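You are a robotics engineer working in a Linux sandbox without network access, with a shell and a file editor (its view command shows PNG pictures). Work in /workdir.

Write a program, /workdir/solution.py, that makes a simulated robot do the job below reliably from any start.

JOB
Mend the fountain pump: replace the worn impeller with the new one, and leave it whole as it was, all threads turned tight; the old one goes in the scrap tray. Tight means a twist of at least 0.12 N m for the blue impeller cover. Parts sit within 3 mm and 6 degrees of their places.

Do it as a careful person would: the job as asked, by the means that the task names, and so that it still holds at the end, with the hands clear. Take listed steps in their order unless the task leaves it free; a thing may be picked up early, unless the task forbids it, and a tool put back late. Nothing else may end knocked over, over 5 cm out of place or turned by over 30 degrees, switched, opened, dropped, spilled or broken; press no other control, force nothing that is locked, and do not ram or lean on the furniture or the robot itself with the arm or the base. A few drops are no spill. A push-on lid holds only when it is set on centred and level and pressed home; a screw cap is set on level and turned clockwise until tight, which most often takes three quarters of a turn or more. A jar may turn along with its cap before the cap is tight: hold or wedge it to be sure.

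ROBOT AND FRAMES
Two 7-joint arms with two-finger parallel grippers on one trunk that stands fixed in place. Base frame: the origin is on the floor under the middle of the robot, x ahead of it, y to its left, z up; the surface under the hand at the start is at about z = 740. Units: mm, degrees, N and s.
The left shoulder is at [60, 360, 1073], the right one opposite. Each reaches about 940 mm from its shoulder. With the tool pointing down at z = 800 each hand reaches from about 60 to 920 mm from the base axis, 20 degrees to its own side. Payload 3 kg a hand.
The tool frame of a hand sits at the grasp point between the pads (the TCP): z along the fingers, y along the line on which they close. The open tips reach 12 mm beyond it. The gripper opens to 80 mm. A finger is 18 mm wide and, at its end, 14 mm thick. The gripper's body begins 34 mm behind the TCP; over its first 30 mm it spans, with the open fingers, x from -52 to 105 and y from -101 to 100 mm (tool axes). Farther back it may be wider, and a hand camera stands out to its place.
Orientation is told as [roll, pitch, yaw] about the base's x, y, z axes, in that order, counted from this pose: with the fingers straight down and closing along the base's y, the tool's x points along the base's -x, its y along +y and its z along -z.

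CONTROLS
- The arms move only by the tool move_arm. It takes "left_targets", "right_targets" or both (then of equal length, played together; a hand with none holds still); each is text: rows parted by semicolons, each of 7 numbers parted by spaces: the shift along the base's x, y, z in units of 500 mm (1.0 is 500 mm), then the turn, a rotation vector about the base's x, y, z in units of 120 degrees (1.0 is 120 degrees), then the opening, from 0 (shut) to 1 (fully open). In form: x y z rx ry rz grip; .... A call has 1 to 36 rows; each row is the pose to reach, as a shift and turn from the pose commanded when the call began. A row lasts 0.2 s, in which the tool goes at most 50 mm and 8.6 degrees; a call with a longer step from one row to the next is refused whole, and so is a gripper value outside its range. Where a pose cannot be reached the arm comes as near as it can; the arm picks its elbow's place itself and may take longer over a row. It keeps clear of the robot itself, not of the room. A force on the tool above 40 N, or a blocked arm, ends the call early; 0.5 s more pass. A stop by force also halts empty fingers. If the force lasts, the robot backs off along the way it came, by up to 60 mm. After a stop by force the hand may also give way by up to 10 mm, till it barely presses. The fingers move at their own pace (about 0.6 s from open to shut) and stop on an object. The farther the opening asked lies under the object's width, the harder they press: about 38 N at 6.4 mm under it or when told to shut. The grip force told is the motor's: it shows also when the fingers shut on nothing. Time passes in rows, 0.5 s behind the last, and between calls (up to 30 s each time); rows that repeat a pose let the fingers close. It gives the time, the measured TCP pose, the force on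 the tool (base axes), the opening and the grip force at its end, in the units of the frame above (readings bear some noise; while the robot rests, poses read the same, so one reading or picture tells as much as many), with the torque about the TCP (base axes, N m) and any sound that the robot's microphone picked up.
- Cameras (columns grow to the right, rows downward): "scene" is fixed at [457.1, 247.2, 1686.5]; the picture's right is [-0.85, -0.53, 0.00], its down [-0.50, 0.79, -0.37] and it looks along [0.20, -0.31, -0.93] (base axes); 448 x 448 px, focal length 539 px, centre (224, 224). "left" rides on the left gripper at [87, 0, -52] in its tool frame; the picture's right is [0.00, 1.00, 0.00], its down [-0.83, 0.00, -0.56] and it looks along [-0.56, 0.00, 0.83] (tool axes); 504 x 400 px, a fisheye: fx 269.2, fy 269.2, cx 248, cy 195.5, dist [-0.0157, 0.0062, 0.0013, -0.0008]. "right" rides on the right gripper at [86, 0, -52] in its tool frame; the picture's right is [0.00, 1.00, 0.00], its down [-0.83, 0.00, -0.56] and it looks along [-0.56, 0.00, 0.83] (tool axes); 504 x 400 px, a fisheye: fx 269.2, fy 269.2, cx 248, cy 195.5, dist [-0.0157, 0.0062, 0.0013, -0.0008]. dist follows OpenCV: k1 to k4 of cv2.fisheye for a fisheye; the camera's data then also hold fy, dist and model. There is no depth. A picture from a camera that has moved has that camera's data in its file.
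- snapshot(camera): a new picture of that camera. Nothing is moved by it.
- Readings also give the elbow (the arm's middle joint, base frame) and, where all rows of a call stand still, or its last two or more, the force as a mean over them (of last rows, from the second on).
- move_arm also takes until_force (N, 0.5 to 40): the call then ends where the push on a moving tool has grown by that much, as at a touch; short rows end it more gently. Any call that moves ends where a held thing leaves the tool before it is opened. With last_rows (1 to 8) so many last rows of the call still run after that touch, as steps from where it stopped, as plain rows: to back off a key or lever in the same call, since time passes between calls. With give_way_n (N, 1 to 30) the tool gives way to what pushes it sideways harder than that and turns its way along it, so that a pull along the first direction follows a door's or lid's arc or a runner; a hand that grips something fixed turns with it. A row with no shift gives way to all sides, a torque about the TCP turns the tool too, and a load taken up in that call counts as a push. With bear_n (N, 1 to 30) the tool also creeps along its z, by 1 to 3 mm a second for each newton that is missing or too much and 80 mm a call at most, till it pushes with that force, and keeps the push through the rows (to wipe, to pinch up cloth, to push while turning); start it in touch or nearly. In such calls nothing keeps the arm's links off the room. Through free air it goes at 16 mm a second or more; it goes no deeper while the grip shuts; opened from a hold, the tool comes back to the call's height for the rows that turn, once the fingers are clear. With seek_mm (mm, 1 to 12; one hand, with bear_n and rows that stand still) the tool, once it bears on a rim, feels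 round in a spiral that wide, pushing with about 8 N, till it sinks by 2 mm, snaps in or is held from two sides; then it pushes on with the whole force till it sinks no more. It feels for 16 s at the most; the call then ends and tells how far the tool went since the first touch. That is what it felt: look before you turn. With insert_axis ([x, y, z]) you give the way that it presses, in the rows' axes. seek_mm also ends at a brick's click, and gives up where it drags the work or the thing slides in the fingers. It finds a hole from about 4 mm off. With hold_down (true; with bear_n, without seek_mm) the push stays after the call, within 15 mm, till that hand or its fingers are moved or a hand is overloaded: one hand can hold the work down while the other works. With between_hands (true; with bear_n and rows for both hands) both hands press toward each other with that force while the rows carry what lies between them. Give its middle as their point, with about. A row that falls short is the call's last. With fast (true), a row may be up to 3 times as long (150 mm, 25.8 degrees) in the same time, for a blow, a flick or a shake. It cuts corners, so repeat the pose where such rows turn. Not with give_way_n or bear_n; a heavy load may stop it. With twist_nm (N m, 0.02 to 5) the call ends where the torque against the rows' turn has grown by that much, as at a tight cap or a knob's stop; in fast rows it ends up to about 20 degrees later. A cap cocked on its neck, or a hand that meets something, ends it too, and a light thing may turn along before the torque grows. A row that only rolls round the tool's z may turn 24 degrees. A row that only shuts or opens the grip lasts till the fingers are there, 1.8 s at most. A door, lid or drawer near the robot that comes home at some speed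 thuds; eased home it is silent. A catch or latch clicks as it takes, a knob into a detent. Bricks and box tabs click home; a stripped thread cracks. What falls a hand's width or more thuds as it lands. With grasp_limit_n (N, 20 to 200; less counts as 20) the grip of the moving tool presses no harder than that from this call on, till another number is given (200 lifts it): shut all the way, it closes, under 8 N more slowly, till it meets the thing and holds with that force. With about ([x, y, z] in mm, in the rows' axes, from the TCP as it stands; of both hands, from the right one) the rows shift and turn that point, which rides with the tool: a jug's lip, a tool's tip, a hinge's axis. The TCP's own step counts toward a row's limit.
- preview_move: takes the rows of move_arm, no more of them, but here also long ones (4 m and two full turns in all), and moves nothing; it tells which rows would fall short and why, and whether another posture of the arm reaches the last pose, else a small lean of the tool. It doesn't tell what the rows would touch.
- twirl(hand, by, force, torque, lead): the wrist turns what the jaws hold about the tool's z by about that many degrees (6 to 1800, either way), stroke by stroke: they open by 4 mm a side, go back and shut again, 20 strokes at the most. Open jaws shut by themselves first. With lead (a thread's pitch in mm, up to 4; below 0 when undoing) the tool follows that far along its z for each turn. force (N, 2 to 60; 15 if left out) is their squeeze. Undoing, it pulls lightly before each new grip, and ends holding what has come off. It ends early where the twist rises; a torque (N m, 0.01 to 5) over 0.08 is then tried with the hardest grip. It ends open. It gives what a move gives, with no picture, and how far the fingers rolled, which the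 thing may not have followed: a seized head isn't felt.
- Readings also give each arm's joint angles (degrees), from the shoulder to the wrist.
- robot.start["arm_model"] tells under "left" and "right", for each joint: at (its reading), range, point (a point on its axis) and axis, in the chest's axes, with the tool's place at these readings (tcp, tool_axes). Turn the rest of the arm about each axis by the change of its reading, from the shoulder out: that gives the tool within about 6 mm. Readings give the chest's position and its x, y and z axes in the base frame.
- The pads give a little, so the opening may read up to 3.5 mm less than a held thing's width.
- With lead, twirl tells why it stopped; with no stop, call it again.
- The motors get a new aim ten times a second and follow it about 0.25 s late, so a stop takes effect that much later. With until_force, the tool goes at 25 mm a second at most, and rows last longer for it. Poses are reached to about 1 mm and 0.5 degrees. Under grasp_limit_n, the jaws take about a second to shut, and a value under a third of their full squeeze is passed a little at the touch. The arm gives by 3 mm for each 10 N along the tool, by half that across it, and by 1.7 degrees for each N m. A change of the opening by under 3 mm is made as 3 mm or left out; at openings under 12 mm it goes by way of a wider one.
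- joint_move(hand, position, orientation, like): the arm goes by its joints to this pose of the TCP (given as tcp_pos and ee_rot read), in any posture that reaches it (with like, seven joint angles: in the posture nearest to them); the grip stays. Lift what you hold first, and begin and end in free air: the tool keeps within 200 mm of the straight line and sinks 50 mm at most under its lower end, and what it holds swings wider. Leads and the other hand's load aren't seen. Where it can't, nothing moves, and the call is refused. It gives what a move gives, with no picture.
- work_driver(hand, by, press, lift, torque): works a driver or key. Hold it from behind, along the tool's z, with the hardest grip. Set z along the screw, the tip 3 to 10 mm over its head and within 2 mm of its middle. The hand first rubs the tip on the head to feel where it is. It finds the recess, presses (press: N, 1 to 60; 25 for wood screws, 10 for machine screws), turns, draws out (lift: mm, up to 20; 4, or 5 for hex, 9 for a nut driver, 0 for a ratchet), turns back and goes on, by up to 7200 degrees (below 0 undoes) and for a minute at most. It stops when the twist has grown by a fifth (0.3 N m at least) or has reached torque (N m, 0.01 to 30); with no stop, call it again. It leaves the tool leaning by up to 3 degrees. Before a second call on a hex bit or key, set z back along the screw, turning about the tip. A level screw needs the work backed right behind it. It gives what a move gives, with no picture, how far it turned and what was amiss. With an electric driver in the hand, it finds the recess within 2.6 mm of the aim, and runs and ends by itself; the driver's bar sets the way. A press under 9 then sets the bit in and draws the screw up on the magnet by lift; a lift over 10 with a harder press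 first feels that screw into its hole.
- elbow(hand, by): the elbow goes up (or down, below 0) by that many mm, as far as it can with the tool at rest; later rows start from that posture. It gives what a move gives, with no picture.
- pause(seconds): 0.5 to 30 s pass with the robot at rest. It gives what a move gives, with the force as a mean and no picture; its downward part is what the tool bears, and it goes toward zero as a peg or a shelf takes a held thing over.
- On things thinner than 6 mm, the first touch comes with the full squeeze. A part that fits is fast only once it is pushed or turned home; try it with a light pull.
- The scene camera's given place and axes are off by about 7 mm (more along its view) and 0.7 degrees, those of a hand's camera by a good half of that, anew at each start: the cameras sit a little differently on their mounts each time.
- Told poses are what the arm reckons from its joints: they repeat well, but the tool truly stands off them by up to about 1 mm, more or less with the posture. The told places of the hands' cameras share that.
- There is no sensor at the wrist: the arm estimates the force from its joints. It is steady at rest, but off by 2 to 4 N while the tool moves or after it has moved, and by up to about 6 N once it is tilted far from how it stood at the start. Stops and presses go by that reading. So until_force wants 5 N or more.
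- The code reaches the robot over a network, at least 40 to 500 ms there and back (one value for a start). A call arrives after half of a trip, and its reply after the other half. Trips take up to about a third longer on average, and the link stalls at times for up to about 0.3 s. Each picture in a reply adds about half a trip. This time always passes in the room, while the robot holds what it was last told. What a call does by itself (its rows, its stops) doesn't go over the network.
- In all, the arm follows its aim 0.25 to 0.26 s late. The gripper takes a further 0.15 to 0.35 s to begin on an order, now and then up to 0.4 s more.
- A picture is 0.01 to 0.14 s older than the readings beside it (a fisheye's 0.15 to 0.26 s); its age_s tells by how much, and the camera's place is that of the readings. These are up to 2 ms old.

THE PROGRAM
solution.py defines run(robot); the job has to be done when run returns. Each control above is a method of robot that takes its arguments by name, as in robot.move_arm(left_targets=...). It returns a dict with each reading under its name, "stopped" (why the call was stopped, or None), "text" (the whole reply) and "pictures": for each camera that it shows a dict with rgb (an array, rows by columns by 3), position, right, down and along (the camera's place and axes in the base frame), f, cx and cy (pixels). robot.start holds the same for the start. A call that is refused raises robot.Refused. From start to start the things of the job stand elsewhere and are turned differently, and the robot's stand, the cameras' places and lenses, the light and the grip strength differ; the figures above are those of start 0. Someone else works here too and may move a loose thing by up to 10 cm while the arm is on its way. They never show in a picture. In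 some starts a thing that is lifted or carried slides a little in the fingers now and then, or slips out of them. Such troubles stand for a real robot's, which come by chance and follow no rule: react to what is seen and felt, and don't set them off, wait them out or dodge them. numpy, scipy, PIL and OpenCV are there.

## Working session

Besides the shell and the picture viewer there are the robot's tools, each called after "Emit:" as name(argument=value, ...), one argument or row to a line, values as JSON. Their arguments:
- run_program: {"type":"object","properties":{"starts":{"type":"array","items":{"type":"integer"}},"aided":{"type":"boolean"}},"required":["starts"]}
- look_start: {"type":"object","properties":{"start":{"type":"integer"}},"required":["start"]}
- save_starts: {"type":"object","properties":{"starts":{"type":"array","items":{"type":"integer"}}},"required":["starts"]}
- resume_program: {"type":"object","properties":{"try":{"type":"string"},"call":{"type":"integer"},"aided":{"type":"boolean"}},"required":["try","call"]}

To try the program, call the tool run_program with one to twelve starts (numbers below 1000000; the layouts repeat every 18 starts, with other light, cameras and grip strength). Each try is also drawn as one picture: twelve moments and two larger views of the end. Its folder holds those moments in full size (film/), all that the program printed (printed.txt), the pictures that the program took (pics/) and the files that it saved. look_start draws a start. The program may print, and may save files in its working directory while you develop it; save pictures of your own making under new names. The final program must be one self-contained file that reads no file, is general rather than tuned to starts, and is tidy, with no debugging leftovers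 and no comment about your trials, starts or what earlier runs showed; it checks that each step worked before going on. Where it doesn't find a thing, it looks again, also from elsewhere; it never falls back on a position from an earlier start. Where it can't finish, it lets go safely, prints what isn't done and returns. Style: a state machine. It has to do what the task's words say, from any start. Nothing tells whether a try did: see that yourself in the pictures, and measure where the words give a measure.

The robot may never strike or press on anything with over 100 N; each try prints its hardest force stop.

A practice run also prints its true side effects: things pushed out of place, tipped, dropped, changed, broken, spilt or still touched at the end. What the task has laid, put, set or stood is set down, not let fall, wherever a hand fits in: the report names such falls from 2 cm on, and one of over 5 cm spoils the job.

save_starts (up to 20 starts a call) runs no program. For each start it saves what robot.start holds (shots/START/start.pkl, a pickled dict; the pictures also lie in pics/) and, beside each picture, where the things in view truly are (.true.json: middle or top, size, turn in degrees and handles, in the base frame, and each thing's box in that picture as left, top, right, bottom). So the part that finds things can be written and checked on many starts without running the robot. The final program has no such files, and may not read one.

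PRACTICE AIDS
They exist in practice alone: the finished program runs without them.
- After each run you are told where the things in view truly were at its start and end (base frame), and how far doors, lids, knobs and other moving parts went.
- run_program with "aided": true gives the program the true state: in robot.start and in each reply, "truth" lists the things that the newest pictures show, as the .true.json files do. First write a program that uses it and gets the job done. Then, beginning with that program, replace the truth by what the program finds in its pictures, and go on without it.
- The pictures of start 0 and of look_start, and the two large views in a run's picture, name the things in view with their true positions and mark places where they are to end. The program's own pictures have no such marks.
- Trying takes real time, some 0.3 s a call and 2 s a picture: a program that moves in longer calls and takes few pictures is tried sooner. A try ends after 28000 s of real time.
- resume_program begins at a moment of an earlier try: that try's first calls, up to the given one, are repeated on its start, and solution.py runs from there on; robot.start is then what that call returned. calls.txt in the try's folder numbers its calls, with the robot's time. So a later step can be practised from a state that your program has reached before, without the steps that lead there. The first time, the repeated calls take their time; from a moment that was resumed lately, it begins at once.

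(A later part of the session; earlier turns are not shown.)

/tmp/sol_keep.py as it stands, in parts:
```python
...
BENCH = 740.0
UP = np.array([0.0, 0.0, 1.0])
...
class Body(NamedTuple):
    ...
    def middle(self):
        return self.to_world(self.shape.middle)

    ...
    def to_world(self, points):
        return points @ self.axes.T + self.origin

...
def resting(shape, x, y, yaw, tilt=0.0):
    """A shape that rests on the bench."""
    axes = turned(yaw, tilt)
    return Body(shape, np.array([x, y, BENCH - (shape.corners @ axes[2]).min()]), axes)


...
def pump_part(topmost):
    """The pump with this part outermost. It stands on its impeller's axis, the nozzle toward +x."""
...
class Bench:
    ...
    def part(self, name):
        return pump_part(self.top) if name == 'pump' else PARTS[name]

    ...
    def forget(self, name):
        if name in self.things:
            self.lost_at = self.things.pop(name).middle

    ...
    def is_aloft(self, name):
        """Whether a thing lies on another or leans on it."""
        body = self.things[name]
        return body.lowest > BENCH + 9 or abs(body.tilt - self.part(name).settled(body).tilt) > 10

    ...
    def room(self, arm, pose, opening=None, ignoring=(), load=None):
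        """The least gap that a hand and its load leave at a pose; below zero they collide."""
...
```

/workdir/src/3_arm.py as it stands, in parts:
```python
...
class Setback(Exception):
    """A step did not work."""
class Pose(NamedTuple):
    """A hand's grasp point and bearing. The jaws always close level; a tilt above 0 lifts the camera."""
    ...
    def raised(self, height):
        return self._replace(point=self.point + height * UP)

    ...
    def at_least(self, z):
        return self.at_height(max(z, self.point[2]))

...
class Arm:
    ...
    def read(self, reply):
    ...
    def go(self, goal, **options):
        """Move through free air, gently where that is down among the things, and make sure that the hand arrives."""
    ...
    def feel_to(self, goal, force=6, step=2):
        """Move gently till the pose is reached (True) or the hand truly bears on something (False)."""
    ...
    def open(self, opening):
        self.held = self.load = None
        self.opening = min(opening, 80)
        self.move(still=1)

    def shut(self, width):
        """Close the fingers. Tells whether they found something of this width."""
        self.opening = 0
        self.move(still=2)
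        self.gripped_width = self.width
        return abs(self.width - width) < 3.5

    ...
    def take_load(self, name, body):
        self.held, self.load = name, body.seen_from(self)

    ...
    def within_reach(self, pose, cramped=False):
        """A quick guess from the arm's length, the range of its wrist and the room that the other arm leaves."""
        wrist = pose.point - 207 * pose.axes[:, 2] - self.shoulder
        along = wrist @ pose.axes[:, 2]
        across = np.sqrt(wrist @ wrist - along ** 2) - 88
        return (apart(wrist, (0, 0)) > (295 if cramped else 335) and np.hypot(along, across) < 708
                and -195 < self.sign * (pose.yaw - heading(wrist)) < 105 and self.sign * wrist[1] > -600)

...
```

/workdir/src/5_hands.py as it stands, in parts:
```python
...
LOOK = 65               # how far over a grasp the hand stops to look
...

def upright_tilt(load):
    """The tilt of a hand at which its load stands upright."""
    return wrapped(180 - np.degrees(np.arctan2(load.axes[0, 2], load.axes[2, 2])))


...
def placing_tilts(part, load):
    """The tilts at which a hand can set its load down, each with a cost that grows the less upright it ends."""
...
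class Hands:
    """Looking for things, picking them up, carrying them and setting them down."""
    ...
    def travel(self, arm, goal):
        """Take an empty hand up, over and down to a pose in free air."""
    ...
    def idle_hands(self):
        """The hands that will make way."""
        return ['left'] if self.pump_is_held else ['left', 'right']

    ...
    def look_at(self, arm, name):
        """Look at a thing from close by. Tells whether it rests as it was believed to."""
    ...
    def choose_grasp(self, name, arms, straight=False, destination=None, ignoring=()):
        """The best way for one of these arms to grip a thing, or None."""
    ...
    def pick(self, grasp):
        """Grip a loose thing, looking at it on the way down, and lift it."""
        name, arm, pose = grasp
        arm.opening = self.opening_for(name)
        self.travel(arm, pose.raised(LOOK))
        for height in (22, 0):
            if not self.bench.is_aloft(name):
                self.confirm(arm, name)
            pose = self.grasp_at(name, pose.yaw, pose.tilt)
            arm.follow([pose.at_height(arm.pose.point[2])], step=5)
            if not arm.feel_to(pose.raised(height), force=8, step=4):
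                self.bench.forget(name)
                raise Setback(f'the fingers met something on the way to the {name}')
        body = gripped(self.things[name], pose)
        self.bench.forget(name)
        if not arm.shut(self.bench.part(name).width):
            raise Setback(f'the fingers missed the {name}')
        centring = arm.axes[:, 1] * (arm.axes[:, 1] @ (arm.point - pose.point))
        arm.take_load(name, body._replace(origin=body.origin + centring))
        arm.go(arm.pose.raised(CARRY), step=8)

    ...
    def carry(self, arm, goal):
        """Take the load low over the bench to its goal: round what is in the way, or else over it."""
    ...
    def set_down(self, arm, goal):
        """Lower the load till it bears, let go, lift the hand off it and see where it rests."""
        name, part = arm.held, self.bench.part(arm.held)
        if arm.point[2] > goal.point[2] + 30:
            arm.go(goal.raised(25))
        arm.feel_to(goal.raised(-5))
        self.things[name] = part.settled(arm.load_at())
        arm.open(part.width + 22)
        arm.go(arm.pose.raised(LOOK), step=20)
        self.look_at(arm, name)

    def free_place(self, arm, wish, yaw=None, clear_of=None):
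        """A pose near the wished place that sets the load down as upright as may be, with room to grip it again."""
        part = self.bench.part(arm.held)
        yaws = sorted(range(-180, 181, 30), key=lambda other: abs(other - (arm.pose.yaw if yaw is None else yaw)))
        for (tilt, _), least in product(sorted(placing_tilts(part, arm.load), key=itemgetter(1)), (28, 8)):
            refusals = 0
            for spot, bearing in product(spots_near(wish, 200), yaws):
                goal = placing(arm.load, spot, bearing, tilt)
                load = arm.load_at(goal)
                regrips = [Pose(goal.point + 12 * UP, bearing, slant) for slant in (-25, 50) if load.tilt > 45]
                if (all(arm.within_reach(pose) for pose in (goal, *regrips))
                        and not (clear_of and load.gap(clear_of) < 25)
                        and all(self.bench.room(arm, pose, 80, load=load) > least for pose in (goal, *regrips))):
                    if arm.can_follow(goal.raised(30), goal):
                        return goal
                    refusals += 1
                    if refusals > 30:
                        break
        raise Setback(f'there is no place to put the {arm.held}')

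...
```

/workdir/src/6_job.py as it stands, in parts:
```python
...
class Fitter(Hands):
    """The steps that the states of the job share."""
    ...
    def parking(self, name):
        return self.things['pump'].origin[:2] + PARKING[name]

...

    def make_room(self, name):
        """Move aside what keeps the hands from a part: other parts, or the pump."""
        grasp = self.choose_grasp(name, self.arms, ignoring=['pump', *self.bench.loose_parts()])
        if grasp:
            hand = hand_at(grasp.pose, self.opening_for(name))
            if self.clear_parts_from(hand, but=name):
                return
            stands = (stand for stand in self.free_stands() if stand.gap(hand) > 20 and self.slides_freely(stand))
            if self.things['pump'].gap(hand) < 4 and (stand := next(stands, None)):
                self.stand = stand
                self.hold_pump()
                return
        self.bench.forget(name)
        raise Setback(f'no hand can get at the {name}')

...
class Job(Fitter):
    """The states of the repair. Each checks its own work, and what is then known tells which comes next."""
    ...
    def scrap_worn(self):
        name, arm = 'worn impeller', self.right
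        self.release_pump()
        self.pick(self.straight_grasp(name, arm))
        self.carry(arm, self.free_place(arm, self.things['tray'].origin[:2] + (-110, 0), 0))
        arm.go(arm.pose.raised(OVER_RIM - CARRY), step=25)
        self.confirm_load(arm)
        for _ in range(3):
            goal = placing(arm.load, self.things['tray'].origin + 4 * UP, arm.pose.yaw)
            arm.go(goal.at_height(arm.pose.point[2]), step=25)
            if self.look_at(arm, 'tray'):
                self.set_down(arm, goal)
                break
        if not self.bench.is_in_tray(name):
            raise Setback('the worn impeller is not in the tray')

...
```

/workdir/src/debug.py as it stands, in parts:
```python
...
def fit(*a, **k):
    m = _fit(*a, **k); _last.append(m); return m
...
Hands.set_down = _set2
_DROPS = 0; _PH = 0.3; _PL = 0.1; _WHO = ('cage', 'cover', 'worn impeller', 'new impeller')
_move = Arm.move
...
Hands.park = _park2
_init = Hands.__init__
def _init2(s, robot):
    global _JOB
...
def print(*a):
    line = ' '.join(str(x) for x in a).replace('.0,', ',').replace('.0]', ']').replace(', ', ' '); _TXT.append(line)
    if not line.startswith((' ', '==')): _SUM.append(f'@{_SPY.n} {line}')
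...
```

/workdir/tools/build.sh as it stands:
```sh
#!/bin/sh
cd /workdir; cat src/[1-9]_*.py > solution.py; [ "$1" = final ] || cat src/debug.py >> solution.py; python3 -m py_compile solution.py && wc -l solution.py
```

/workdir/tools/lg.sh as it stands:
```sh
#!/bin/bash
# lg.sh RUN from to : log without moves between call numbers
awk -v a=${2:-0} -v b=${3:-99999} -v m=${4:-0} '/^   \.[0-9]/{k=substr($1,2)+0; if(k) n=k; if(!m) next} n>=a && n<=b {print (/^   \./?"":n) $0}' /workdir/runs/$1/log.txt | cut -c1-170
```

Emit:
run_program(
  starts=[1,2,5,11,12,14,16,17],
  aided=true,
)

```text
start 1: the program ran to its end; ended at 673 s after 399 calls; force stops 0; side effects: none; picture: runs/040_start1/film.png
truly, at the start (base frame, mm): fountain pump middle [689.0, 45.0, 784.0], turned -109.0 degrees; new impeller middle [799.0, 18.0, 773.0], turned 10.0 degrees; blue impeller cover middle [696.0, 66.0, 810.0], turned -109.0 degrees; grey strainer cage middle [696.0, 66.0, 819.0], turned -109.0 degrees; scrap tray top [760.0, -235.0, 744.0], turned -90.0 degrees; scrap tray middle [760.0, -235.0, 757.0], turned -90.0 degrees
truly, at the end (base frame, mm): fountain pump middle [688.0, 47.0, 784.0], turned -110.0 degrees; blue impeller cover middle [696.0, 68.0, 810.0], turned -142.0 degrees; grey strainer cage middle [696.0, 68.0, 819.0], turned -108.0 degrees; worn impeller middle [759.0, -236.0, 777.0], turned -90.0 degrees; scrap tray top [760.0, -235.0, 744.0], turned -90.0 degrees; scrap tray middle [760.0, -235.0, 757.0], turned -90.0 degrees
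@385 The pump is mended.

start 2: the program ran to its end; ended at 725 s after 433 calls; force stops 1, the hardest at 40 N; side effects: none; picture: runs/040_start2/film.png
truly, at the start (base frame, mm): fountain pump middle [715.0, 73.0, 784.0], turned -55.0 degrees; new impeller middle [723.0, 339.0, 773.0], turned -6.0 degrees; blue impeller cover middle [702.0, 91.0, 810.0], turned -55.0 degrees; grey strainer cage middle [702.0, 91.0, 819.0], turned -55.0 degrees; scrap tray top [720.0, -93.0, 744.0], turned -175.0 degrees; scrap tray middle [720.0, -93.0, 757.0], turned -175.0 degrees
truly, at the end (base frame, mm): fountain pump middle [480.0, 12.0, 784.0], turned -92.0 degrees; blue impeller cover middle [481.0, 35.0, 810.0], turned -122.0 degrees; grey strainer cage middle [481.0, 35.0, 819.0], turned -167.0 degrees; worn impeller middle [619.0, -128.0, 755.0], turned -125.0 degrees; scrap tray top [720.0, -93.0, 744.0], turned -175.0 degrees
@67 take_off_cage: the cage slipped out of the fingers
@311 scrap_worn: the worn impeller has slid in the fingers
@330 scrap_worn: the worn impeller slipped out of the fingers
@339 scrap_worn: no hand can get at the worn impeller
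@346 scrap_worn: no hand can get at the worn impeller
@355 scrap_worn: no hand can get at the worn impeller
@362 scrap_worn: no hand can get at the worn impeller
@369 scrap_worn: no hand can get at the worn impeller
@378 scrap_worn: no hand can get at the worn impeller
@385 scrap_worn: no hand can get at the worn impeller
@392 scrap_worn: no hand can get at the worn impeller
@401 scrap_worn: no hand can get at the worn impeller
@408 scrap_worn: no hand can get at the worn impeller
@419 Not done: scrapping the worn impeller putting the pump back the last look

start 5: the program ran to its end; ended at 632 s after 376 calls; force stops 0; side effects: none; picture: runs/040_start5/film.png
truly, at the start (base frame, mm): fountain pump middle [762.0, -37.0, 784.0], turned -56.0 degrees; new impeller middle [667.0, 20.0, 773.0], turned -24.0 degrees; grey strainer cage middle [750.0, -19.0, 819.0], turned -56.0 degrees; scrap tray top [760.0, -235.0, 744.0], turned -90.0 degrees; scrap tray middle [760.0, -235.0, 757.0], turned -90.0 degrees
truly, at the end (base frame, mm): fountain pump middle [762.0, -36.0, 784.0], turned -57.0 degrees; blue impeller cover middle [749.0, -17.0, 810.0], turned -89.0 degrees; grey strainer cage middle [749.0, -17.0, 819.0], turned -55.0 degrees; worn impeller middle [762.0, -235.0, 777.0], turned -89.0 degrees; scrap tray top [760.0, -235.0, 744.0], turned -90.0 degrees; scrap tray middle [760.0, -235.0, 757.0], turned -90.0 degrees
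@364 The pump is mended.

start 11: the program ran to its end; ended at 985 s after 574 calls; force stops 0; side effects: none; picture: runs/040_start11/film.png
truly, at the start (base frame, mm): fountain pump middle [754.0, 200.0, 784.0], turned -38.0 degrees; new impeller middle [742.0, 87.0, 773.0], turned 19.0 degrees; blue impeller cover middle [736.0, 213.0, 810.0], turned -38.0 degrees; grey strainer cage middle [736.0, 213.0, 819.0], turned -38.0 degrees; scrap tray top [760.0, -185.0, 744.0], turned -90.0 degrees; scrap tray middle [760.0, -185.0, 757.0], turned -90.0 degrees
truly, at the end (base frame, mm): fountain pump middle [753.0, 202.0, 784.0], turned -38.0 degrees; blue impeller cover middle [735.0, 216.0, 810.0], turned -72.0 degrees; grey strainer cage middle [735.0, 216.0, 819.0], turned -118.0 degrees; worn impeller middle [766.0, -189.0, 777.0], turned -126.0 degrees; scrap tray top [760.0, -185.0, 744.0], turned -90.0 degrees
@28 bring_pump: the left hand did not get to its pose
@87 take_off_cage: the cage slipped out of the fingers
@182 put_in_new: the new impeller slipped out of the fingers
@413 put_on_cage: the cage slipped out of the fingers
@433 put_on_cage: the cage slipped out of the fingers
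@545 The pump is mended.

start 12: the program ran to its end; ended at 638 s after 400 calls; force stops 0; side effects: none; picture: runs/040_start12/film.png
truly, at the start (base frame, mm): fountain pump middle [748.0, 35.0, 784.0], turned -157.0 degrees; new impeller middle [850.0, -5.0, 773.0], turned -173.0 degrees; blue impeller cover middle [769.0, 44.0, 810.0], turned -157.0 degrees; grey strainer cage middle [769.0, 44.0, 819.0], turned -157.0 degrees; scrap tray top [810.0, -285.0, 744.0], turned -90.0 degrees; scrap tray middle [810.0, -285.0, 757.0], turned -90.0 degrees
truly, at the end (base frame, mm): fountain pump middle [748.0, 35.0, 784.0], turned -158.0 degrees; blue impeller cover middle [769.0, 43.0, 810.0], turned 169.0 degrees; grey strainer cage middle [769.0, 43.0, 819.0], turned -156.0 degrees; worn impeller middle [809.0, -289.0, 777.0], turned -94.0 degrees; scrap tray top [810.0, -285.0, 744.0], turned -90.0 degrees
@386 The pump is mended.

start 14: the program ran to its end; ended at 665 s after 396 calls; force stops 0; side effects: none; picture: runs/040_start14/film.png
truly, at the start (base frame, mm): fountain pump middle [738.0, -28.0, 784.0], turned -137.0 degrees; new impeller middle [815.0, 110.0, 773.0], turned 79.0 degrees; blue impeller cover middle [754.0, -13.0, 810.0], turned -137.0 degrees; grey strainer cage middle [754.0, -13.0, 819.0], turned -137.0 degrees; scrap tray top [760.0, -235.0, 744.0], turned -90.0 degrees; scrap tray middle [760.0, -235.0, 757.0], turned -90.0 degrees
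truly, at the end (base frame, mm): fountain pump middle [739.0, -28.0, 784.0], turned -139.0 degrees; blue impeller cover middle [756.0, -13.0, 810.0], turned -171.0 degrees; grey strainer cage middle [756.0, -13.0, 819.0], turned -138.0 degrees; worn impeller middle [762.0, -237.0, 777.0], turned -89.0 degrees; scrap tray top [760.0, -235.0, 744.0], turned -90.0 degrees; scrap tray middle [760.0, -235.0, 757.0], turned -90.0 degrees
@382 The pump is mended.

start 16: the program ran to its end; ended at 722 s after 440 calls; force stops 0; side effects: none; picture: runs/040_start16/film.png
truly, at the start (base frame, mm): fountain pump middle [701.0, 92.0, 784.0], turned -64.0 degrees; new impeller middle [734.0, 215.0, 773.0], turned -167.0 degrees; blue impeller cover middle [691.0, 112.0, 810.0], turned -64.0 degrees; grey strainer cage middle [691.0, 112.0, 819.0], turned -64.0 degrees; scrap tray top [760.0, -185.0, 744.0], turned -90.0 degrees; scrap tray middle [760.0, -185.0, 757.0], turned -90.0 degrees
truly, at the end (base frame, mm): fountain pump middle [700.0, 93.0, 784.0], turned -64.0 degrees; blue impeller cover middle [690.0, 113.0, 810.0], turned -96.0 degrees; grey strainer cage middle [690.0, 113.0, 819.0], turned -62.0 degrees; worn impeller middle [762.0, -186.0, 777.0], turned -82.0 degrees; scrap tray top [760.0, -185.0, 744.0], turned -90.0 degrees
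@157 put_in_new: the new impeller slipped out of the fingers
@354 scrap_worn: the worn impeller slipped out of the fingers
@422 The pump is mended.

start 17: the program ran to its end; ended at 679 s after 417 calls; force stops 0; side effects: none; picture: runs/040_start17/film.png
truly, at the start (base frame, mm): fountain pump middle [769.0, -44.0, 784.0], turned -65.0 degrees; new impeller middle [711.0, 159.0, 773.0], turned 151.0 degrees; blue impeller cover middle [759.0, -24.0, 810.0], turned -65.0 degrees; grey strainer cage middle [759.0, -24.0, 819.0], turned -65.0 degrees; scrap tray top [760.0, -235.0, 744.0], turned -90.0 degrees; scrap tray middle [760.0, -235.0, 757.0], turned -90.0 degrees
truly, at the end (base frame, mm): fountain pump middle [769.0, -42.0, 784.0], turned -64.0 degrees; blue impeller cover middle [759.0, -22.0, 810.0], turned -96.0 degrees; grey strainer cage middle [759.0, -22.0, 819.0], turned -62.0 degrees; worn impeller middle [764.0, -235.0, 777.0], turned -127.0 degrees; scrap tray top [760.0, -235.0, 744.0], turned -90.0 degrees; scrap tray middle [760.0, -235.0, 757.0], turned -90.0 degrees
@193 put_on_cover: the cover does not rest where or how it was believed to
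@213 put_on_cover: the cover has slid in the fingers
@402 The pump is mended.
```

```bash
cd /workdir && tools/lg.sh 040_start2 296 346 1 | cut -c1-140 | grep -v "top \|rest " | head -64
```

```text
   .297 t508 r 2r [478.7 -22.2 900.2] [0.1 70.8 -91.8] w46.0 F[-5 -0.4 -0.8] T-0.58   
   .298 t512 r 15r [589.4 140.6 900.5] [-0.1 0.2 0.1] w46.0 F[-0.8 0.4 2.3] T0.01   
   .299 t514 r 4r [589.3 140.7 865.1] [0 0.2 -0.1] w46.0 F[1.3 0.5 1.8] T0.01 until_force=12  
299  see worn impeller v[41] q0.83/0.83 n1  err [-1.6  0.1  0. ] tilt 0/0 true [590 138 773]
   .302 t516 r 1r [588.3 138.7 864.9] [0 0.2 -0.1] w46.0 F[1.1 0.5 3] T-0.1   
   .303 t518 r 11r [588.7 138.9 822.3] [0 0.2 -0.1] w46.0 F[-0.9 -0.1 2] T-0.12 until_force=8  
303  see worn impeller v[42] q0.74/0.74 n1  err [-1.4  0.5  0. ] tilt 0/0 true [590 138 773]
   .306 t522 r 6r [588.5 138.7 800] [0 0.2 -0.1] w46.0 F[-0.5 0.6 1.7] T0.02 until_force=8  
   .307 t523 r 3r [588.9 138.9 799.5] [0 0.2 -0.1] w12.0 F[-0.74 0.03 2.16] T0.04  the force on the tool passed its limit at 40 N 
   .308 t524 r 2r [589.1 138.8 813.5] [0 0.3 -0.1] w11.2 F[2.1 0.8 -0.9] T0.06   
   .309 t526 r 2r [589.5 139.4 850.1] [0 0.2 -0.1] w11.2 F[1.1 0.5 -0.1] T0.0   
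   .310 t528 r 10r [586.2 -95.1 850.1] [0.1 0.2 -0.1] w11.2 F[0 0.5 0.9] T0.1   
   .311 t529 r 2r [585.4 -95.5 887.9] [0 0.3 -0.1] w11.2 F[-0.3 0.5 0.6] T-0.02   
311  load worn impeller v42 a0.00 s0.00 dNone model err [-0.9  0.5  6.4] tilt 0/0 true [586 -96 855]
311scrap_worn: the worn impeller has slid in the fingers
311== free_hands
   .312 t533 r 8r [585.8 -95.3 813.6] [0 0.2 -0.1] w11.2 F[1.2 0.6 0.5] T-0.03 until_force=12  
312  put worn impeller [585.7 -95.5 799.5] yaw 0 tilt 0
   .313 t535 r 10r [586.5 -95.8 805.2] [0 0.2 -0.1] w11.2 F[1.4 0.1 0.3] T0.01 until_force=6 the force on the tool changed by as much as wa 
   .314 t536 r 6r [586.2 -95 805.4] [0 0.2 -0.1] w11.2 F[1.3 0.3 0.6] T-0.05 until_force=6 the force on the tool changed by as much as wa 
   .315 t537 r 6r [586 -95.2 805.4] [0 0.2 -0.1] w11.2 F[1.2 0.7 0.5] T0.01 until_force=6 the force on the tool changed by as much as wa 
   .316 t538 r 2r [586 -95.2 805.4] [0 0.2 -0.1] w34.2 F[1.31 0.67 0.37] T0.01   
   .317 t540 r 4r [585.3 -95.5 870.6] [0 0.2 -0.1] w34.2 F[0.4 1.9 0.5] T-0.11   
317  see worn impeller v[43] q0.85/0.85 n1  err [-1.6 -0.9  0. ] tilt 0/0 true [587 -95 773]
317== scrap_worn
317  pick worn impeller right [585.4 -95.9 800. ] yaw 0 tilt 0 body yaw -90 tilt 0
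   .320 t542 r 1r [585.4 -95.4 900] [0 0.2 -0.1] w46.2 F[-0.3 1.3 2.3] T0.0   
   .321 t544 r 4r [585.3 -95.9 865] [0 0.2 -0.1] w46.2 F[0.8 0.2 3.2] T0.06 until_force=12  
321  see worn impeller v[44] q0.82/0.82 n1  err [-2.  -0.6  0. ] tilt 0/0 true [587 -95 773]
   .324 t548 r 11r [585 -96.2 822.4] [0 0.2 -0.1] w46.2 F[0.9 2.4 2.3] T-0.09 until_force=8  
324  see worn impeller v[45] q0.67/0.67 n1  err [-2.5 -0.3  0. ] tilt 0/0 true [587 -95 773]
   .327 t551 r 6r [584.8 -95.8 799.7] [0 0.2 -0.1] w46.2 F[1.1 -1.6 0.2] T-0.07 until_force=8  
   .328 t553 r 3r [584.8 -95.8 799.8] [0 0.2 0.3] w11.7 F[0.96 -1.8 0.55] T-0.05   
   .329 t554 r 2r [584.7 -95.8 814] [0 0.2 0.2] w11.7 F[0.8 0.1 1] T-0.08   
   .330 t555 r 2r [584.7 -95.9 851.9] [0.1 0 0.2] w0.0 F[-0.8 0.8 2.9] T-0.06  the held thing left the tool; the commanded po 
330scrap_worn: the worn impeller slipped out of the fingers
330== free_hands
   .331 t556 r 2r [584.7 -95.9 900.3] [0.1 0 0.3] w0.0 F[0 1 1.6] T-0.06   
   .332 t558 r 8r [419.8 -379.8 999.9] [0.1 -0.1 0] w79.6 F[1.3 2.9 2.5] T-0.08   
332== search
   .333 t561 l 11r [565.4 -72.9 939.8] [-0.1 4.8 -50] w79.8 F[-1.1 -0.2 0.2] T0.03   
   .336 t565 l 11r [604.2 -73.3 940.3] [0.2 4.8 -130.2] w79.8 F[0.6 -0.1 1.2] T0.03   
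336  see worn impeller v[46 47] q0.32/0.65 n14  err [-0.4  1.2 -0.3] tilt 81/81 true [619 -128 755]
336== scrap_worn
   .339 t572 l 17r [419.4 380.1 1000.2] [-0.1 -0.3 0.1] w79.8 F[0.5 -0.4 -0.2] T-0.08   
339scrap_worn: no hand can get at the worn impeller
339== free_hands
339== search
   .340 t576 l 12r [598.8 -103.5 939.9] [-0.2 5.1 -50.1] w79.8 F[-0.8 0.9 -0.8] T-0.15   
   .343 t580 l 11r [637.9 -103.6 940.2] [0.1 5 -130.4] w79.8 F[-2 -1.2 0.9] T0.03   
343  see worn impeller v[48 49] q0.25/0.70 n14  err [-0.5  1.2 -0.3] tilt 81/81 true [619 -128 755]
343== scrap_worn
   .346 t586 l 17r [420 380.3 1000.1] [0.1 -0.1 0.3] w79.8 F[-0.1 -0.8 1.3] T-0.13   
346scrap_worn: no hand can get at the worn impeller
346== free_hands
346== search
```

```bash
cd /workdir && python3 -c "
from PIL import Image
import glob
ps=sorted(glob.glob('runs/040_start2/pics/*.png'))[-2:]
print(ps)
ims=[Image.open(p) for p in ps]
W,H=ims[0].size
m=Image.new('RGB',(W*2,H))
for k,im in enumerate(ims): m.paste(im,(k*W,0))
m.save('view/a.png')
"
```

```text
['runs/040_start2/pics/478_left.png', 'runs/040_start2/pics/481_left.png']
```

View /workdir/view/a.png

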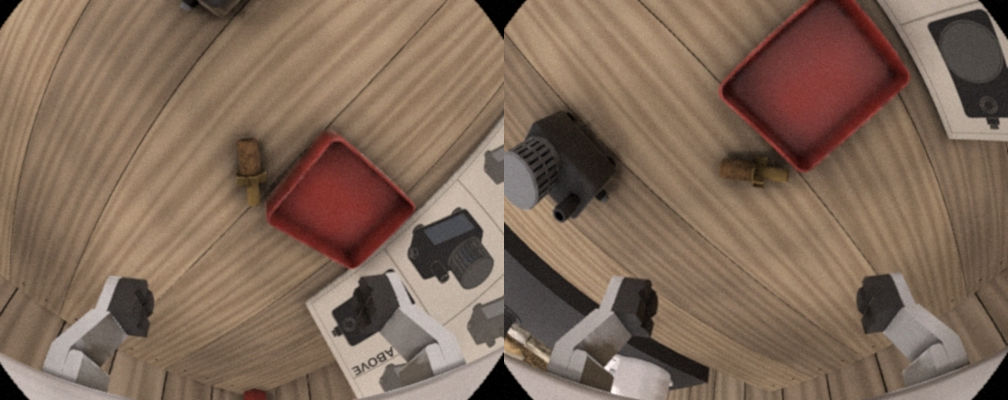

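```bash
cd /workdir && python3 - <<'EOF'
def sub(path, old, new):
    s = open(path).read()
    assert s.count(old) == 1, (path, old, s.count(old))
    open(path, 'w').write(s.replace(old, new))

sub('src/5_hands.py', '''def upright_tilt(load):''', '''def pinches(body):
    """The poses at which an upright hand pinches a lying part by its foot or by its two ends, each with its width."""
    length, diameter = 2 * body.shape.middle[2], 2 * body.shape.pieces[0][:, 0].max()
    for quarter_turns in (0, -2, 2, -1, 1, -3, 3):
        height, width = (length / 2, length) if quarter_turns % 2 else (12, diameter)
        yield Pose(body.to_world(height * UP), body.yaw + 90 * quarter_turns).at_least(BENCH + 16), width


def upright_tilt(load):''')

sub('src/5_hands.py', '''        arm.open(part.width + 22)
        arm.go(arm.pose.raised(LOOK), step=20)
        self.look_at(arm, name)
''', '''        arm.open(arm.gripped_width + 22)
        arm.go(arm.pose.raised(LOOK), step=20)
        self.look_at(arm, name)
''')
sub('src/5_hands.py', '''    def free_place(self, arm, wish, yaw=None, clear_of=None):''', '''    def free_place(self, arm, wish, yaw=None, clear_of=None, as_it_lies=False):''')
sub('src/5_hands.py', '''        part = self.bench.part(arm.held)
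        yaws = sorted(range(-180, 181, 30), key=lambda other: abs(other - (arm.pose.yaw if yaw is None else yaw)))
        for (tilt, _), least in product(sorted(placing_tilts(part, arm.load), key=itemgetter(1)), (28, 8)):
''', '''        tilts = [(arm.pose.tilt, 0)] if as_it_lies else placing_tilts(self.bench.part(arm.held), arm.load)
        yaws = sorted(range(-180, 181, 30), key=lambda other: abs(other - (arm.pose.yaw if yaw is None else yaw)))
        for (tilt, _), least in product(sorted(tilts, key=itemgetter(1)), (28, 8)):
''')

sub('src/6_job.py', '''    def make_room(self, name):
        """Move aside what keeps the hands from a part: other parts, or the pump."""
''', '''    def pull_out(self, name):
        """Pinch a part that lies hemmed in wherever the fingers fit, and lay it in the open. Tells whether they fit."""
        body, others = self.things[name], [name, *self.idle_hands()]
        for arm, (pose, width) in product(self.arms, pinches(body) if body.tilt > 45 and body.leans else ()):
            opening = min(80, width + 14)
            rooms = (self.bench.room(arm, pose.raised(height), opening, others) for height in (0, 25, LOOK))
            if arm.within_reach(pose) and min(rooms) > 2:
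                arm.opening = opening
                self.travel(arm, pose.raised(LOOK))
                self.bench.forget(name)
                if not arm.feel_to(pose, force=8, step=4) or not arm.shut(width):
                    raise Setback(f'the fingers missed the {name}')
                arm.take_load(name, body)
                goal = self.free_place(arm, self.parking(name), as_it_lies=True)
                self.carry(arm, goal)
                self.set_down(arm, goal)
                return True
        return False

    def make_room(self, name):
        """Move aside what keeps the hands from a part: other parts, or the pump. Or else pull the part out."""
''')
sub('src/6_job.py', '''        self.bench.forget(name)
        raise Setback(f'no hand can get at the {name}')
''', '''        if not self.pull_out(name):
            self.bench.forget(name)
            raise Setback(f'no hand can get at the {name}')
''')
sub('src/6_job.py', "self.things['tray'].origin[:2] + (-110, 0)", "self.things['tray'].origin[:2] + (-135, 0)")

sub('src/debug.py', "_init = Hands.__init__\n", '''_FORCE_PULL = True; _PULLED = {}
_move_part = Fitter.move_part
def _move_part2(s, name, clear_of=None):
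    global pinches
    b = s.things[name]
    if _FORCE_PULL and b.leans and not s.bench.is_aloft(name) and not _PULLED.get(name) and s.choose_grasp(name, s.arms):
        _PULLED[name] = True; every = pinches
        pinches = lambda body: list(every(body))[3:]
        try: print('TEST pull by the ends', name, s.pull_out(name))
        finally: pinches = every
        if name not in s.things: raise Setback('TEST lost')
    return _move_part(s, name, clear_of)
Fitter.move_part = _move_part2
_pull = Fitter.pull_out
def _pull2(s, name):
    print('  pull out', name); return _pull(s, name)
Fitter.pull_out = _pull2
_RESUME = True
_jinit = Job.__init__
def _jinit2(s, robot):
    _jinit(s, robot)
    if _RESUME:
        s.bench.stack = ['new impeller', 'cover', 'cage']
        s.stand = resting(pump_part('cage').shape, 480, 40, -90); s.home = resting(pump_part('cage').shape, 702, 91, -55)
Job.__init__ = _jinit2
_init = Hands.__init__
''')
EOF
tools/build.sh && python3 -c "import solution" && awk 'length > 120 {print FILENAME": "FNR}' src/[1-9]*.py; grep -n "^3[3-4][0-9] " runs/040_start2/calls.txt | tr '\n' ';' | cut -c1-600
```

```text
1852 solution.py
330:330 540.8 s pause;331:331 540.9 s snapshot;332:332 541.1 s preview_move;333:333 542.3 s move_arm;334:334 544.3 s move_arm;335:335 545.4 s pause;336:336 545.4 s snapshot;337:337 548.3 s move_arm;338:338 549.4 s pause;339:339 549.5 s snapshot;340:340 551.4 s move_arm;341:341 553.1 s move_arm;342:342 554.1 s move_arm;343:343 554.2 s preview_move;344:344 555.3 s move_arm;345:345 556.3 s move_arm;346:346 558.4 s move_arm;347:347 561.4 s move_arm;348:348 562.4 s pause;349:349 562.5 s snapshot;
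```

Emit:
resume_program(
  try="040_start2",
  call=360,
  aided=true,
)

```text
start 2: the program crashed; ended at 586 s after 0 calls; force stops 1, the hardest at 40 N; side effects: none; picture: runs/041_start2/film.png
truly, at the start (base frame, mm): fountain pump middle [715.0, 73.0, 784.0], turned -55.0 degrees; new impeller middle [723.0, 339.0, 773.0], turned -6.0 degrees; blue impeller cover middle [702.0, 91.0, 810.0], turned -55.0 degrees; grey strainer cage middle [702.0, 91.0, 819.0], turned -55.0 degrees; scrap tray top [720.0, -93.0, 744.0], turned -175.0 degrees; scrap tray middle [720.0, -93.0, 757.0], turned -175.0 degrees
truly, at the end (base frame, mm): fountain pump middle [480.0, 12.0, 784.0], turned -92.0 degrees; new impeller middle [480.0, 34.0, 799.0], turned -37.0 degrees; blue impeller cover middle [481.0, 35.0, 810.0], turned -122.0 degrees; grey strainer cage middle [481.0, 35.0, 819.0], turned -167.0 degrees; worn impeller middle [619.0, -128.0, 755.0], turned -125.0 degrees; scrap tray top [720.0, -93.0, 744.0], turned -175.0 degrees
Traceback (most recent call last):
  File "solution.py", line 1844, in run
    _SPY = _Spy(robot); _RNG = np.random.default_rng(int(robot.start['pictures']['left']['rgb'].sum()))
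                                                         ~~~~~~~~~~~~~~~~~~~~~~~^^^^^^^^
KeyError: 'left'
```

```bash
cd /workdir && sed -i "s/int(robot.start\['pictures'\]\['left'\]\['rgb'\].sum())/int(sum(p['rgb'].sum() for p in robot.start['pictures'].values()))/" src/debug.py && tools/build.sh
```

```text
1852 solution.py
```

Emit:
resume_program(
  try="040_start2",
  call=360,
  aided=true,
)

```text
start 2: the program ran to its end; ended at 860 s after 188 calls; force stops 1, the hardest at 40 N; side effects: none; picture: runs/042_start2/film.png
truly, at the start (base frame, mm): fountain pump middle [715.0, 73.0, 784.0], turned -55.0 degrees; new impeller middle [723.0, 339.0, 773.0], turned -6.0 degrees; blue impeller cover middle [702.0, 91.0, 810.0], turned -55.0 degrees; grey strainer cage middle [702.0, 91.0, 819.0], turned -55.0 degrees; scrap tray top [720.0, -93.0, 744.0], turned -175.0 degrees; scrap tray middle [720.0, -93.0, 757.0], turned -175.0 degrees
truly, at the end (base frame, mm): fountain pump middle [716.0, 73.0, 784.0], turned -57.0 degrees; blue impeller cover middle [703.0, 92.0, 810.0], turned -86.0 degrees; grey strainer cage middle [703.0, 92.0, 819.0], turned -132.0 degrees; worn impeller middle [722.0, -95.0, 777.0], turned 118.0 degrees; scrap tray top [720.0, -93.0, 744.0], turned -175.0 degrees
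@56 TEST pull by the ends worn impeller True
@139 return_pump: the left hand did not get to its pose
@177 The pump is mended.
```

```bash
cd /workdir && r=$(ls runs | tail -1); awk '/== scrap_worn/{f=1} /== return_pump/{f=0} f' runs/$r/log.txt | grep -v "rest \|top " | awk '!/^   \./ || /w(1[0-9]|6[0-9])\./' | cut -c1-130 | head -50
```

```text
== scrap_worn
  pull out worn impeller
   .33 t642 l 3r [603 -116 755.9] [-0.3 0 -43.5] w19.0 F[-0.72 1.19 2.41] T-0.03   
   .34 t645 l 2r [603.5 -115.8 805.7] [-0.3 0 -43.5] w19.0 F[-0.7 0.5 -1.4] T0.02   
   .35 t647 l 8r [675.4 49.4 806.4] [-0.2 0.1 -52.1] w19.0 F[0 0.2 -0.7] T-0.15   
   .36 t648 l 5r [621.5 146.9 805.6] [-0.3 0.2 -60.4] w19.0 F[1 -1.5 0] T-0.05   
  put worn impeller [621.9 146.9 755.9] yaw -60 tilt 0
   .37 t650 l 3r [622.4 146.6 781.1] [-0.3 0.2 -60.3] w19.0 F[-0.2 0.8 1.6] T0.08 until_force=12  
   .38 t654 l 16r [622.2 146.2 756] [-0.3 0 -60.4] w19.0 F[-1.2 0.8 1.1] T0.03 until_force=6 the force on the tool changed by as m
   .39 t655 l 3r [622.4 146 756] [0.2 0.1 -60.3] w19.0 F[-0.2 1.4 1] T-0.08 until_force=6 the force on the tool changed by as much
  see worn impeller v[7] q0.70/0.70 n1  err [-0.9  0.3 -0.3] tilt 81/81 true [632 129 755]
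  pull out worn impeller
   .48 t673 l 3r [631.2 130.3 755.7] [-0.2 -0.1 -150.2] w65.7 F[0.02 -0.25 1.33] T-0.02   
   .49 t674 l 1r [631.2 130.2 769] [-0.3 -0.1 -150.2] w65.7 F[0.1 -0.7 -0.1] T-0.12   
   .50 t677 l 13r [617.7 149.5 769.2] [0.1 -0.1 -59.9] w65.7 F[-0.4 -0.4 1.3] T-0.08   
  put worn impeller [617.9 148.6 755.7] yaw -60 tilt 0
   .51 t680 l 10r [618.5 149.3 755.8] [0.1 -0.1 -60] w65.7 F[-1.1 0.2 1.7] T0.07 until_force=6 the force on the tool changed by as
   .52 t681 l 3r [618.2 149 755.8] [0.1 -0.1 -60] w65.7 F[-0.4 -0.1 1.3] T0.01 until_force=6 the force on the tool changed by as m
  see worn impeller v[8] q0.76/0.76 n1  err [-1.2  0.4 -0.3] tilt 81/81 true [618 149 755]
TEST pull by the ends worn impeller True
  pick worn impeller left [641.6 164.  759.2] yaw -150 tilt -25 body yaw 30 tilt 81
  see worn impeller v[9] q0.77/0.77 n1  err [-0.9  1.4 -0.3] tilt 81/81 true [618 149 755]
  see worn impeller v[10] q0.83/0.83 n1  err [-1.7  0.4 -0.3] tilt 81/81 true [618 149 755]
   .67 t703 l 3r [642 161.6 759.2] [-0.1 -24.9 -149.3] w11.6 F[-1.79 0.61 1.1] T0.09   
   .68 t704 l 2r [641.6 161.9 773] [-0.2 -24.9 -149.3] w11.6 F[-1.4 -0.4 -0.9] T-0.2   
   .69 t705 l 2r [642 162.1 815.3] [-0.1 -24.9 -149.3] w11.6 F[-0.8 -1.9 -0.8] T-0.09   
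   .70 t710 l 21r [589.7 133 815.9] [0.2 56.2 -29.7] w11.1 F[0.5 2 3] T0.01   
  put worn impeller [590.7 132.6 801.9] yaw -30 tilt 56
   .71 t711 l 10r [590.2 133.2 815.8] [0.1 56.1 -29.8] w11.1 F[0.2 1.1 3.9] T-0.08 until_force=6 the force on the tool changed by 
  see worn impeller v[11] q0.27/0.76 n8  err [ 0.2 -0.1 -0.3] tilt 81/81 true [582 144 755]
  pick worn impeller left [558.2 159.9 759.2] yaw -34 tilt -25 body yaw 146 tilt 81
  see worn impeller v[12] q0.84/0.84 n1  err [ 1.  -1.6 -0.3] tilt 81/81 true [582 144 755]
  see worn impeller v[13] q0.87/0.87 n1  err [ 1.3 -1.5 -0.3] tilt 81/81 true [582 144 755]
   .88 t734 l 3r [561 161.1 759.2] [-0.3 -24.7 -33.7] w11.4 F[-0.79 0 0.95] T0.08   
   .89 t735 l 2r [561.4 161 772.8] [-0.3 -24.6 -33.7] w11.4 F[0 0.8 -0.6] T-0.23   
   .90 t736 l 2r [560.9 161 814.7] [-0.3 -24.8 -33.7] w11.4 F[-1.2 0.2 -1.1] T-0.06   
   .91 t739 l 12r [591.1 131.5 816.6] [0.3 56.4 -29.6] w11.4 F[-1.3 -0.7 2.7] T-0.23   
  put worn impeller [590.6 132.5 802.4] yaw -30 tilt 56
   .92 t742 l 10r [590.9 132.1 800.5] [0.3 56.4 -29.5] w11.4 F[0.1 0 6] T-0.12 until_force=6 the force on the tool changed by as m
   .93 t743 l 2r [590.8 132.1 800.5] [0.3 56.4 -29.5] w11.4 F[0 -0.3 5.5] T-0.12 until_force=6 the force on the tool changed by as
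  see worn impeller v[14] q0.86/0.86 n1  err [ 0.1 -0.5  0. ] tilt 0/0 true [590 132 773]
  pick worn impeller right [590.1 131.5 800. ] yaw 0 tilt 0 body yaw 150 tilt 0
  see worn impeller v[15] q0.84/0.84 n1  err [-1.4 -0.6  0. ] tilt 0/0 true [590 132 773]
  see worn impeller v[16] q0.80/0.80 n1  err [-0.6 -0.1  0. ] tilt 0/0 true [590 132 773]
   .109 t767 r 3r [589.5 132.2 800.2] [0.1 0.1 0.2] w11.6 F[-1.64 0.48 0.91] T0.01   
   .110 t768 r 2r [589.1 132.2 814.4] [0.1 0.1 0.2] w11.6 F[0.5 0.1 -1.2] T-0.06   
   .111 t770 r 5r [674.7 50.4 814.3] [0.1 0.2 0.3] w11.6 F[-1.1 0.9 0.7] T-0.02   
   .112 t772 r 7r [585.7 -94.7 814.5] [0.2 0.1 0.2] w11.6 F[1.1 -0.2 0.8] T-0.11   
   .113 t773 r 2r [586.4 -95.3 852.1] [0.1 0.2 0.2] w11.6 F[0.3 0.2 -0.8] T-0.08   
  load worn impeller v17 a0.56 s0.65 d[-3.] model err [-0.7  0.4  3.2] tilt 0/0 true [587 -95 822]
```

```bash
cd /workdir && tools/lg.sh 042_start2 134 143 1 | cut -c1-125; tools/lg.sh 040_start11 24 31 1 | cut -c1-125;  sed -i 's/^_RESUME = True/_RESUME = False/; s/^_DROPS = 0;/_DROPS = 4;/' src/debug.py && tools/build.sh
```

```text
   .136 t804 l 6r [479.9 35.7 825.7] [-0.1 0.2 -90.3] w79.5 F[0.3 -0.4 1.2] T0.01 until_force=8  
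   .137 t806 l 3r [480.5 35.2 825.9] [-0.1 0.1 -90.2] w57.8 F[0.53 -0.44 0.36] T-0.01   
   .138 t807 l 2r [479.9 35.9 839.8] [-0.1 0.3 -90.2] w57.8 F[-0.6 0.1 -6.2] T-0.23   
   .139 t809 l 2r [500.6 39.5 841.4] [-0.2 0.1 -87.2] w61.7 F[-0.6 0 1.9] T-0.1 until_force=10 the force on the tool passed i
139return_pump: the left hand did not get to its pose
139== free_hands
139  put pump [500.3  39.5 825.9] yaw -87 tilt 0
   .140 t810 l 11r [499.2 39.3 840.2] [-0.1 0.2 -87.2] w56.8 F[-2.6 -0.2 1.6] T-0.04 until_force=6 the force on the tool chan
   .141 t811 l 10r [499.2 39.3 840.2] [-0.1 0.2 -87.2] w56.8 F[-2.7 -0.3 1.4] T-0.06 until_force=6 the force on the tool chan
   .142 t812 l 2r [499.5 39.4 840.4] [-0.1 0.2 -87.2] w79.8 F[-1.2 -0.2 1.5] T-0.03   
   .143 t814 l 4r [499.6 38.9 904.9] [0 0.2 -87.2] w79.8 F[-1.2 0.8 0.6] T-0.06   
143  see pump v[22] q0.78/0.78 n1  err [-1.6  0.8  0. ] yaw 1 tilt 0/0 true [497 21 784]
143== return_pump
143  pick pump left [496.8  44.2 826. ] yaw -105 tilt 0 body yaw -93 tilt 0
   .25 t42 l 6r [736.7 213.6 826.2] [-0.1 0.1 0.1] w79.9 F[0.3 1.5 1.8] T0.06 until_force=8  
   .26 t44 l 3r [736.6 213.4 826] [-0.2 0.1 0.1] w57.6 F[0.52 1.41 0.96] T0.07   
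   .27 t45 l 2r [736 213.3 840.1] [-0.1 0.3 0] w57.6 F[1 2.6 -4.4] T-0.05   
   .28 t48 l 2r [711.6 196.9 842.8] [-0.2 -0.2 -5.1] w57.2 F[1.5 -0.4 -3] T-0.01 until_force=10 the force on the tool changed
28bring_pump: the left hand did not get to its pose
28== free_hands
28  put pump [712.  196.6 826.2] yaw -5 tilt 0
   .29 t49 l 11r [712.6 197.3 843.2] [-0.2 0 -5.2] w57.2 F[0.8 0.7 -4] T-0.03 until_force=6 the force on the tool changed by 
   .30 t50 l 12r [711.9 197.1 843.4] [0.1 0.1 -4.7] w57.2 F[1.3 2.3 -4.2] T0.06 until_force=6 the force on the tool changed b
   .31 t51 l 2r [712 197.2 843.4] [0.1 0.1 -4.7] w79.9 F[2.5 2.1 0.3] T0.04   
1852 solution.py
```

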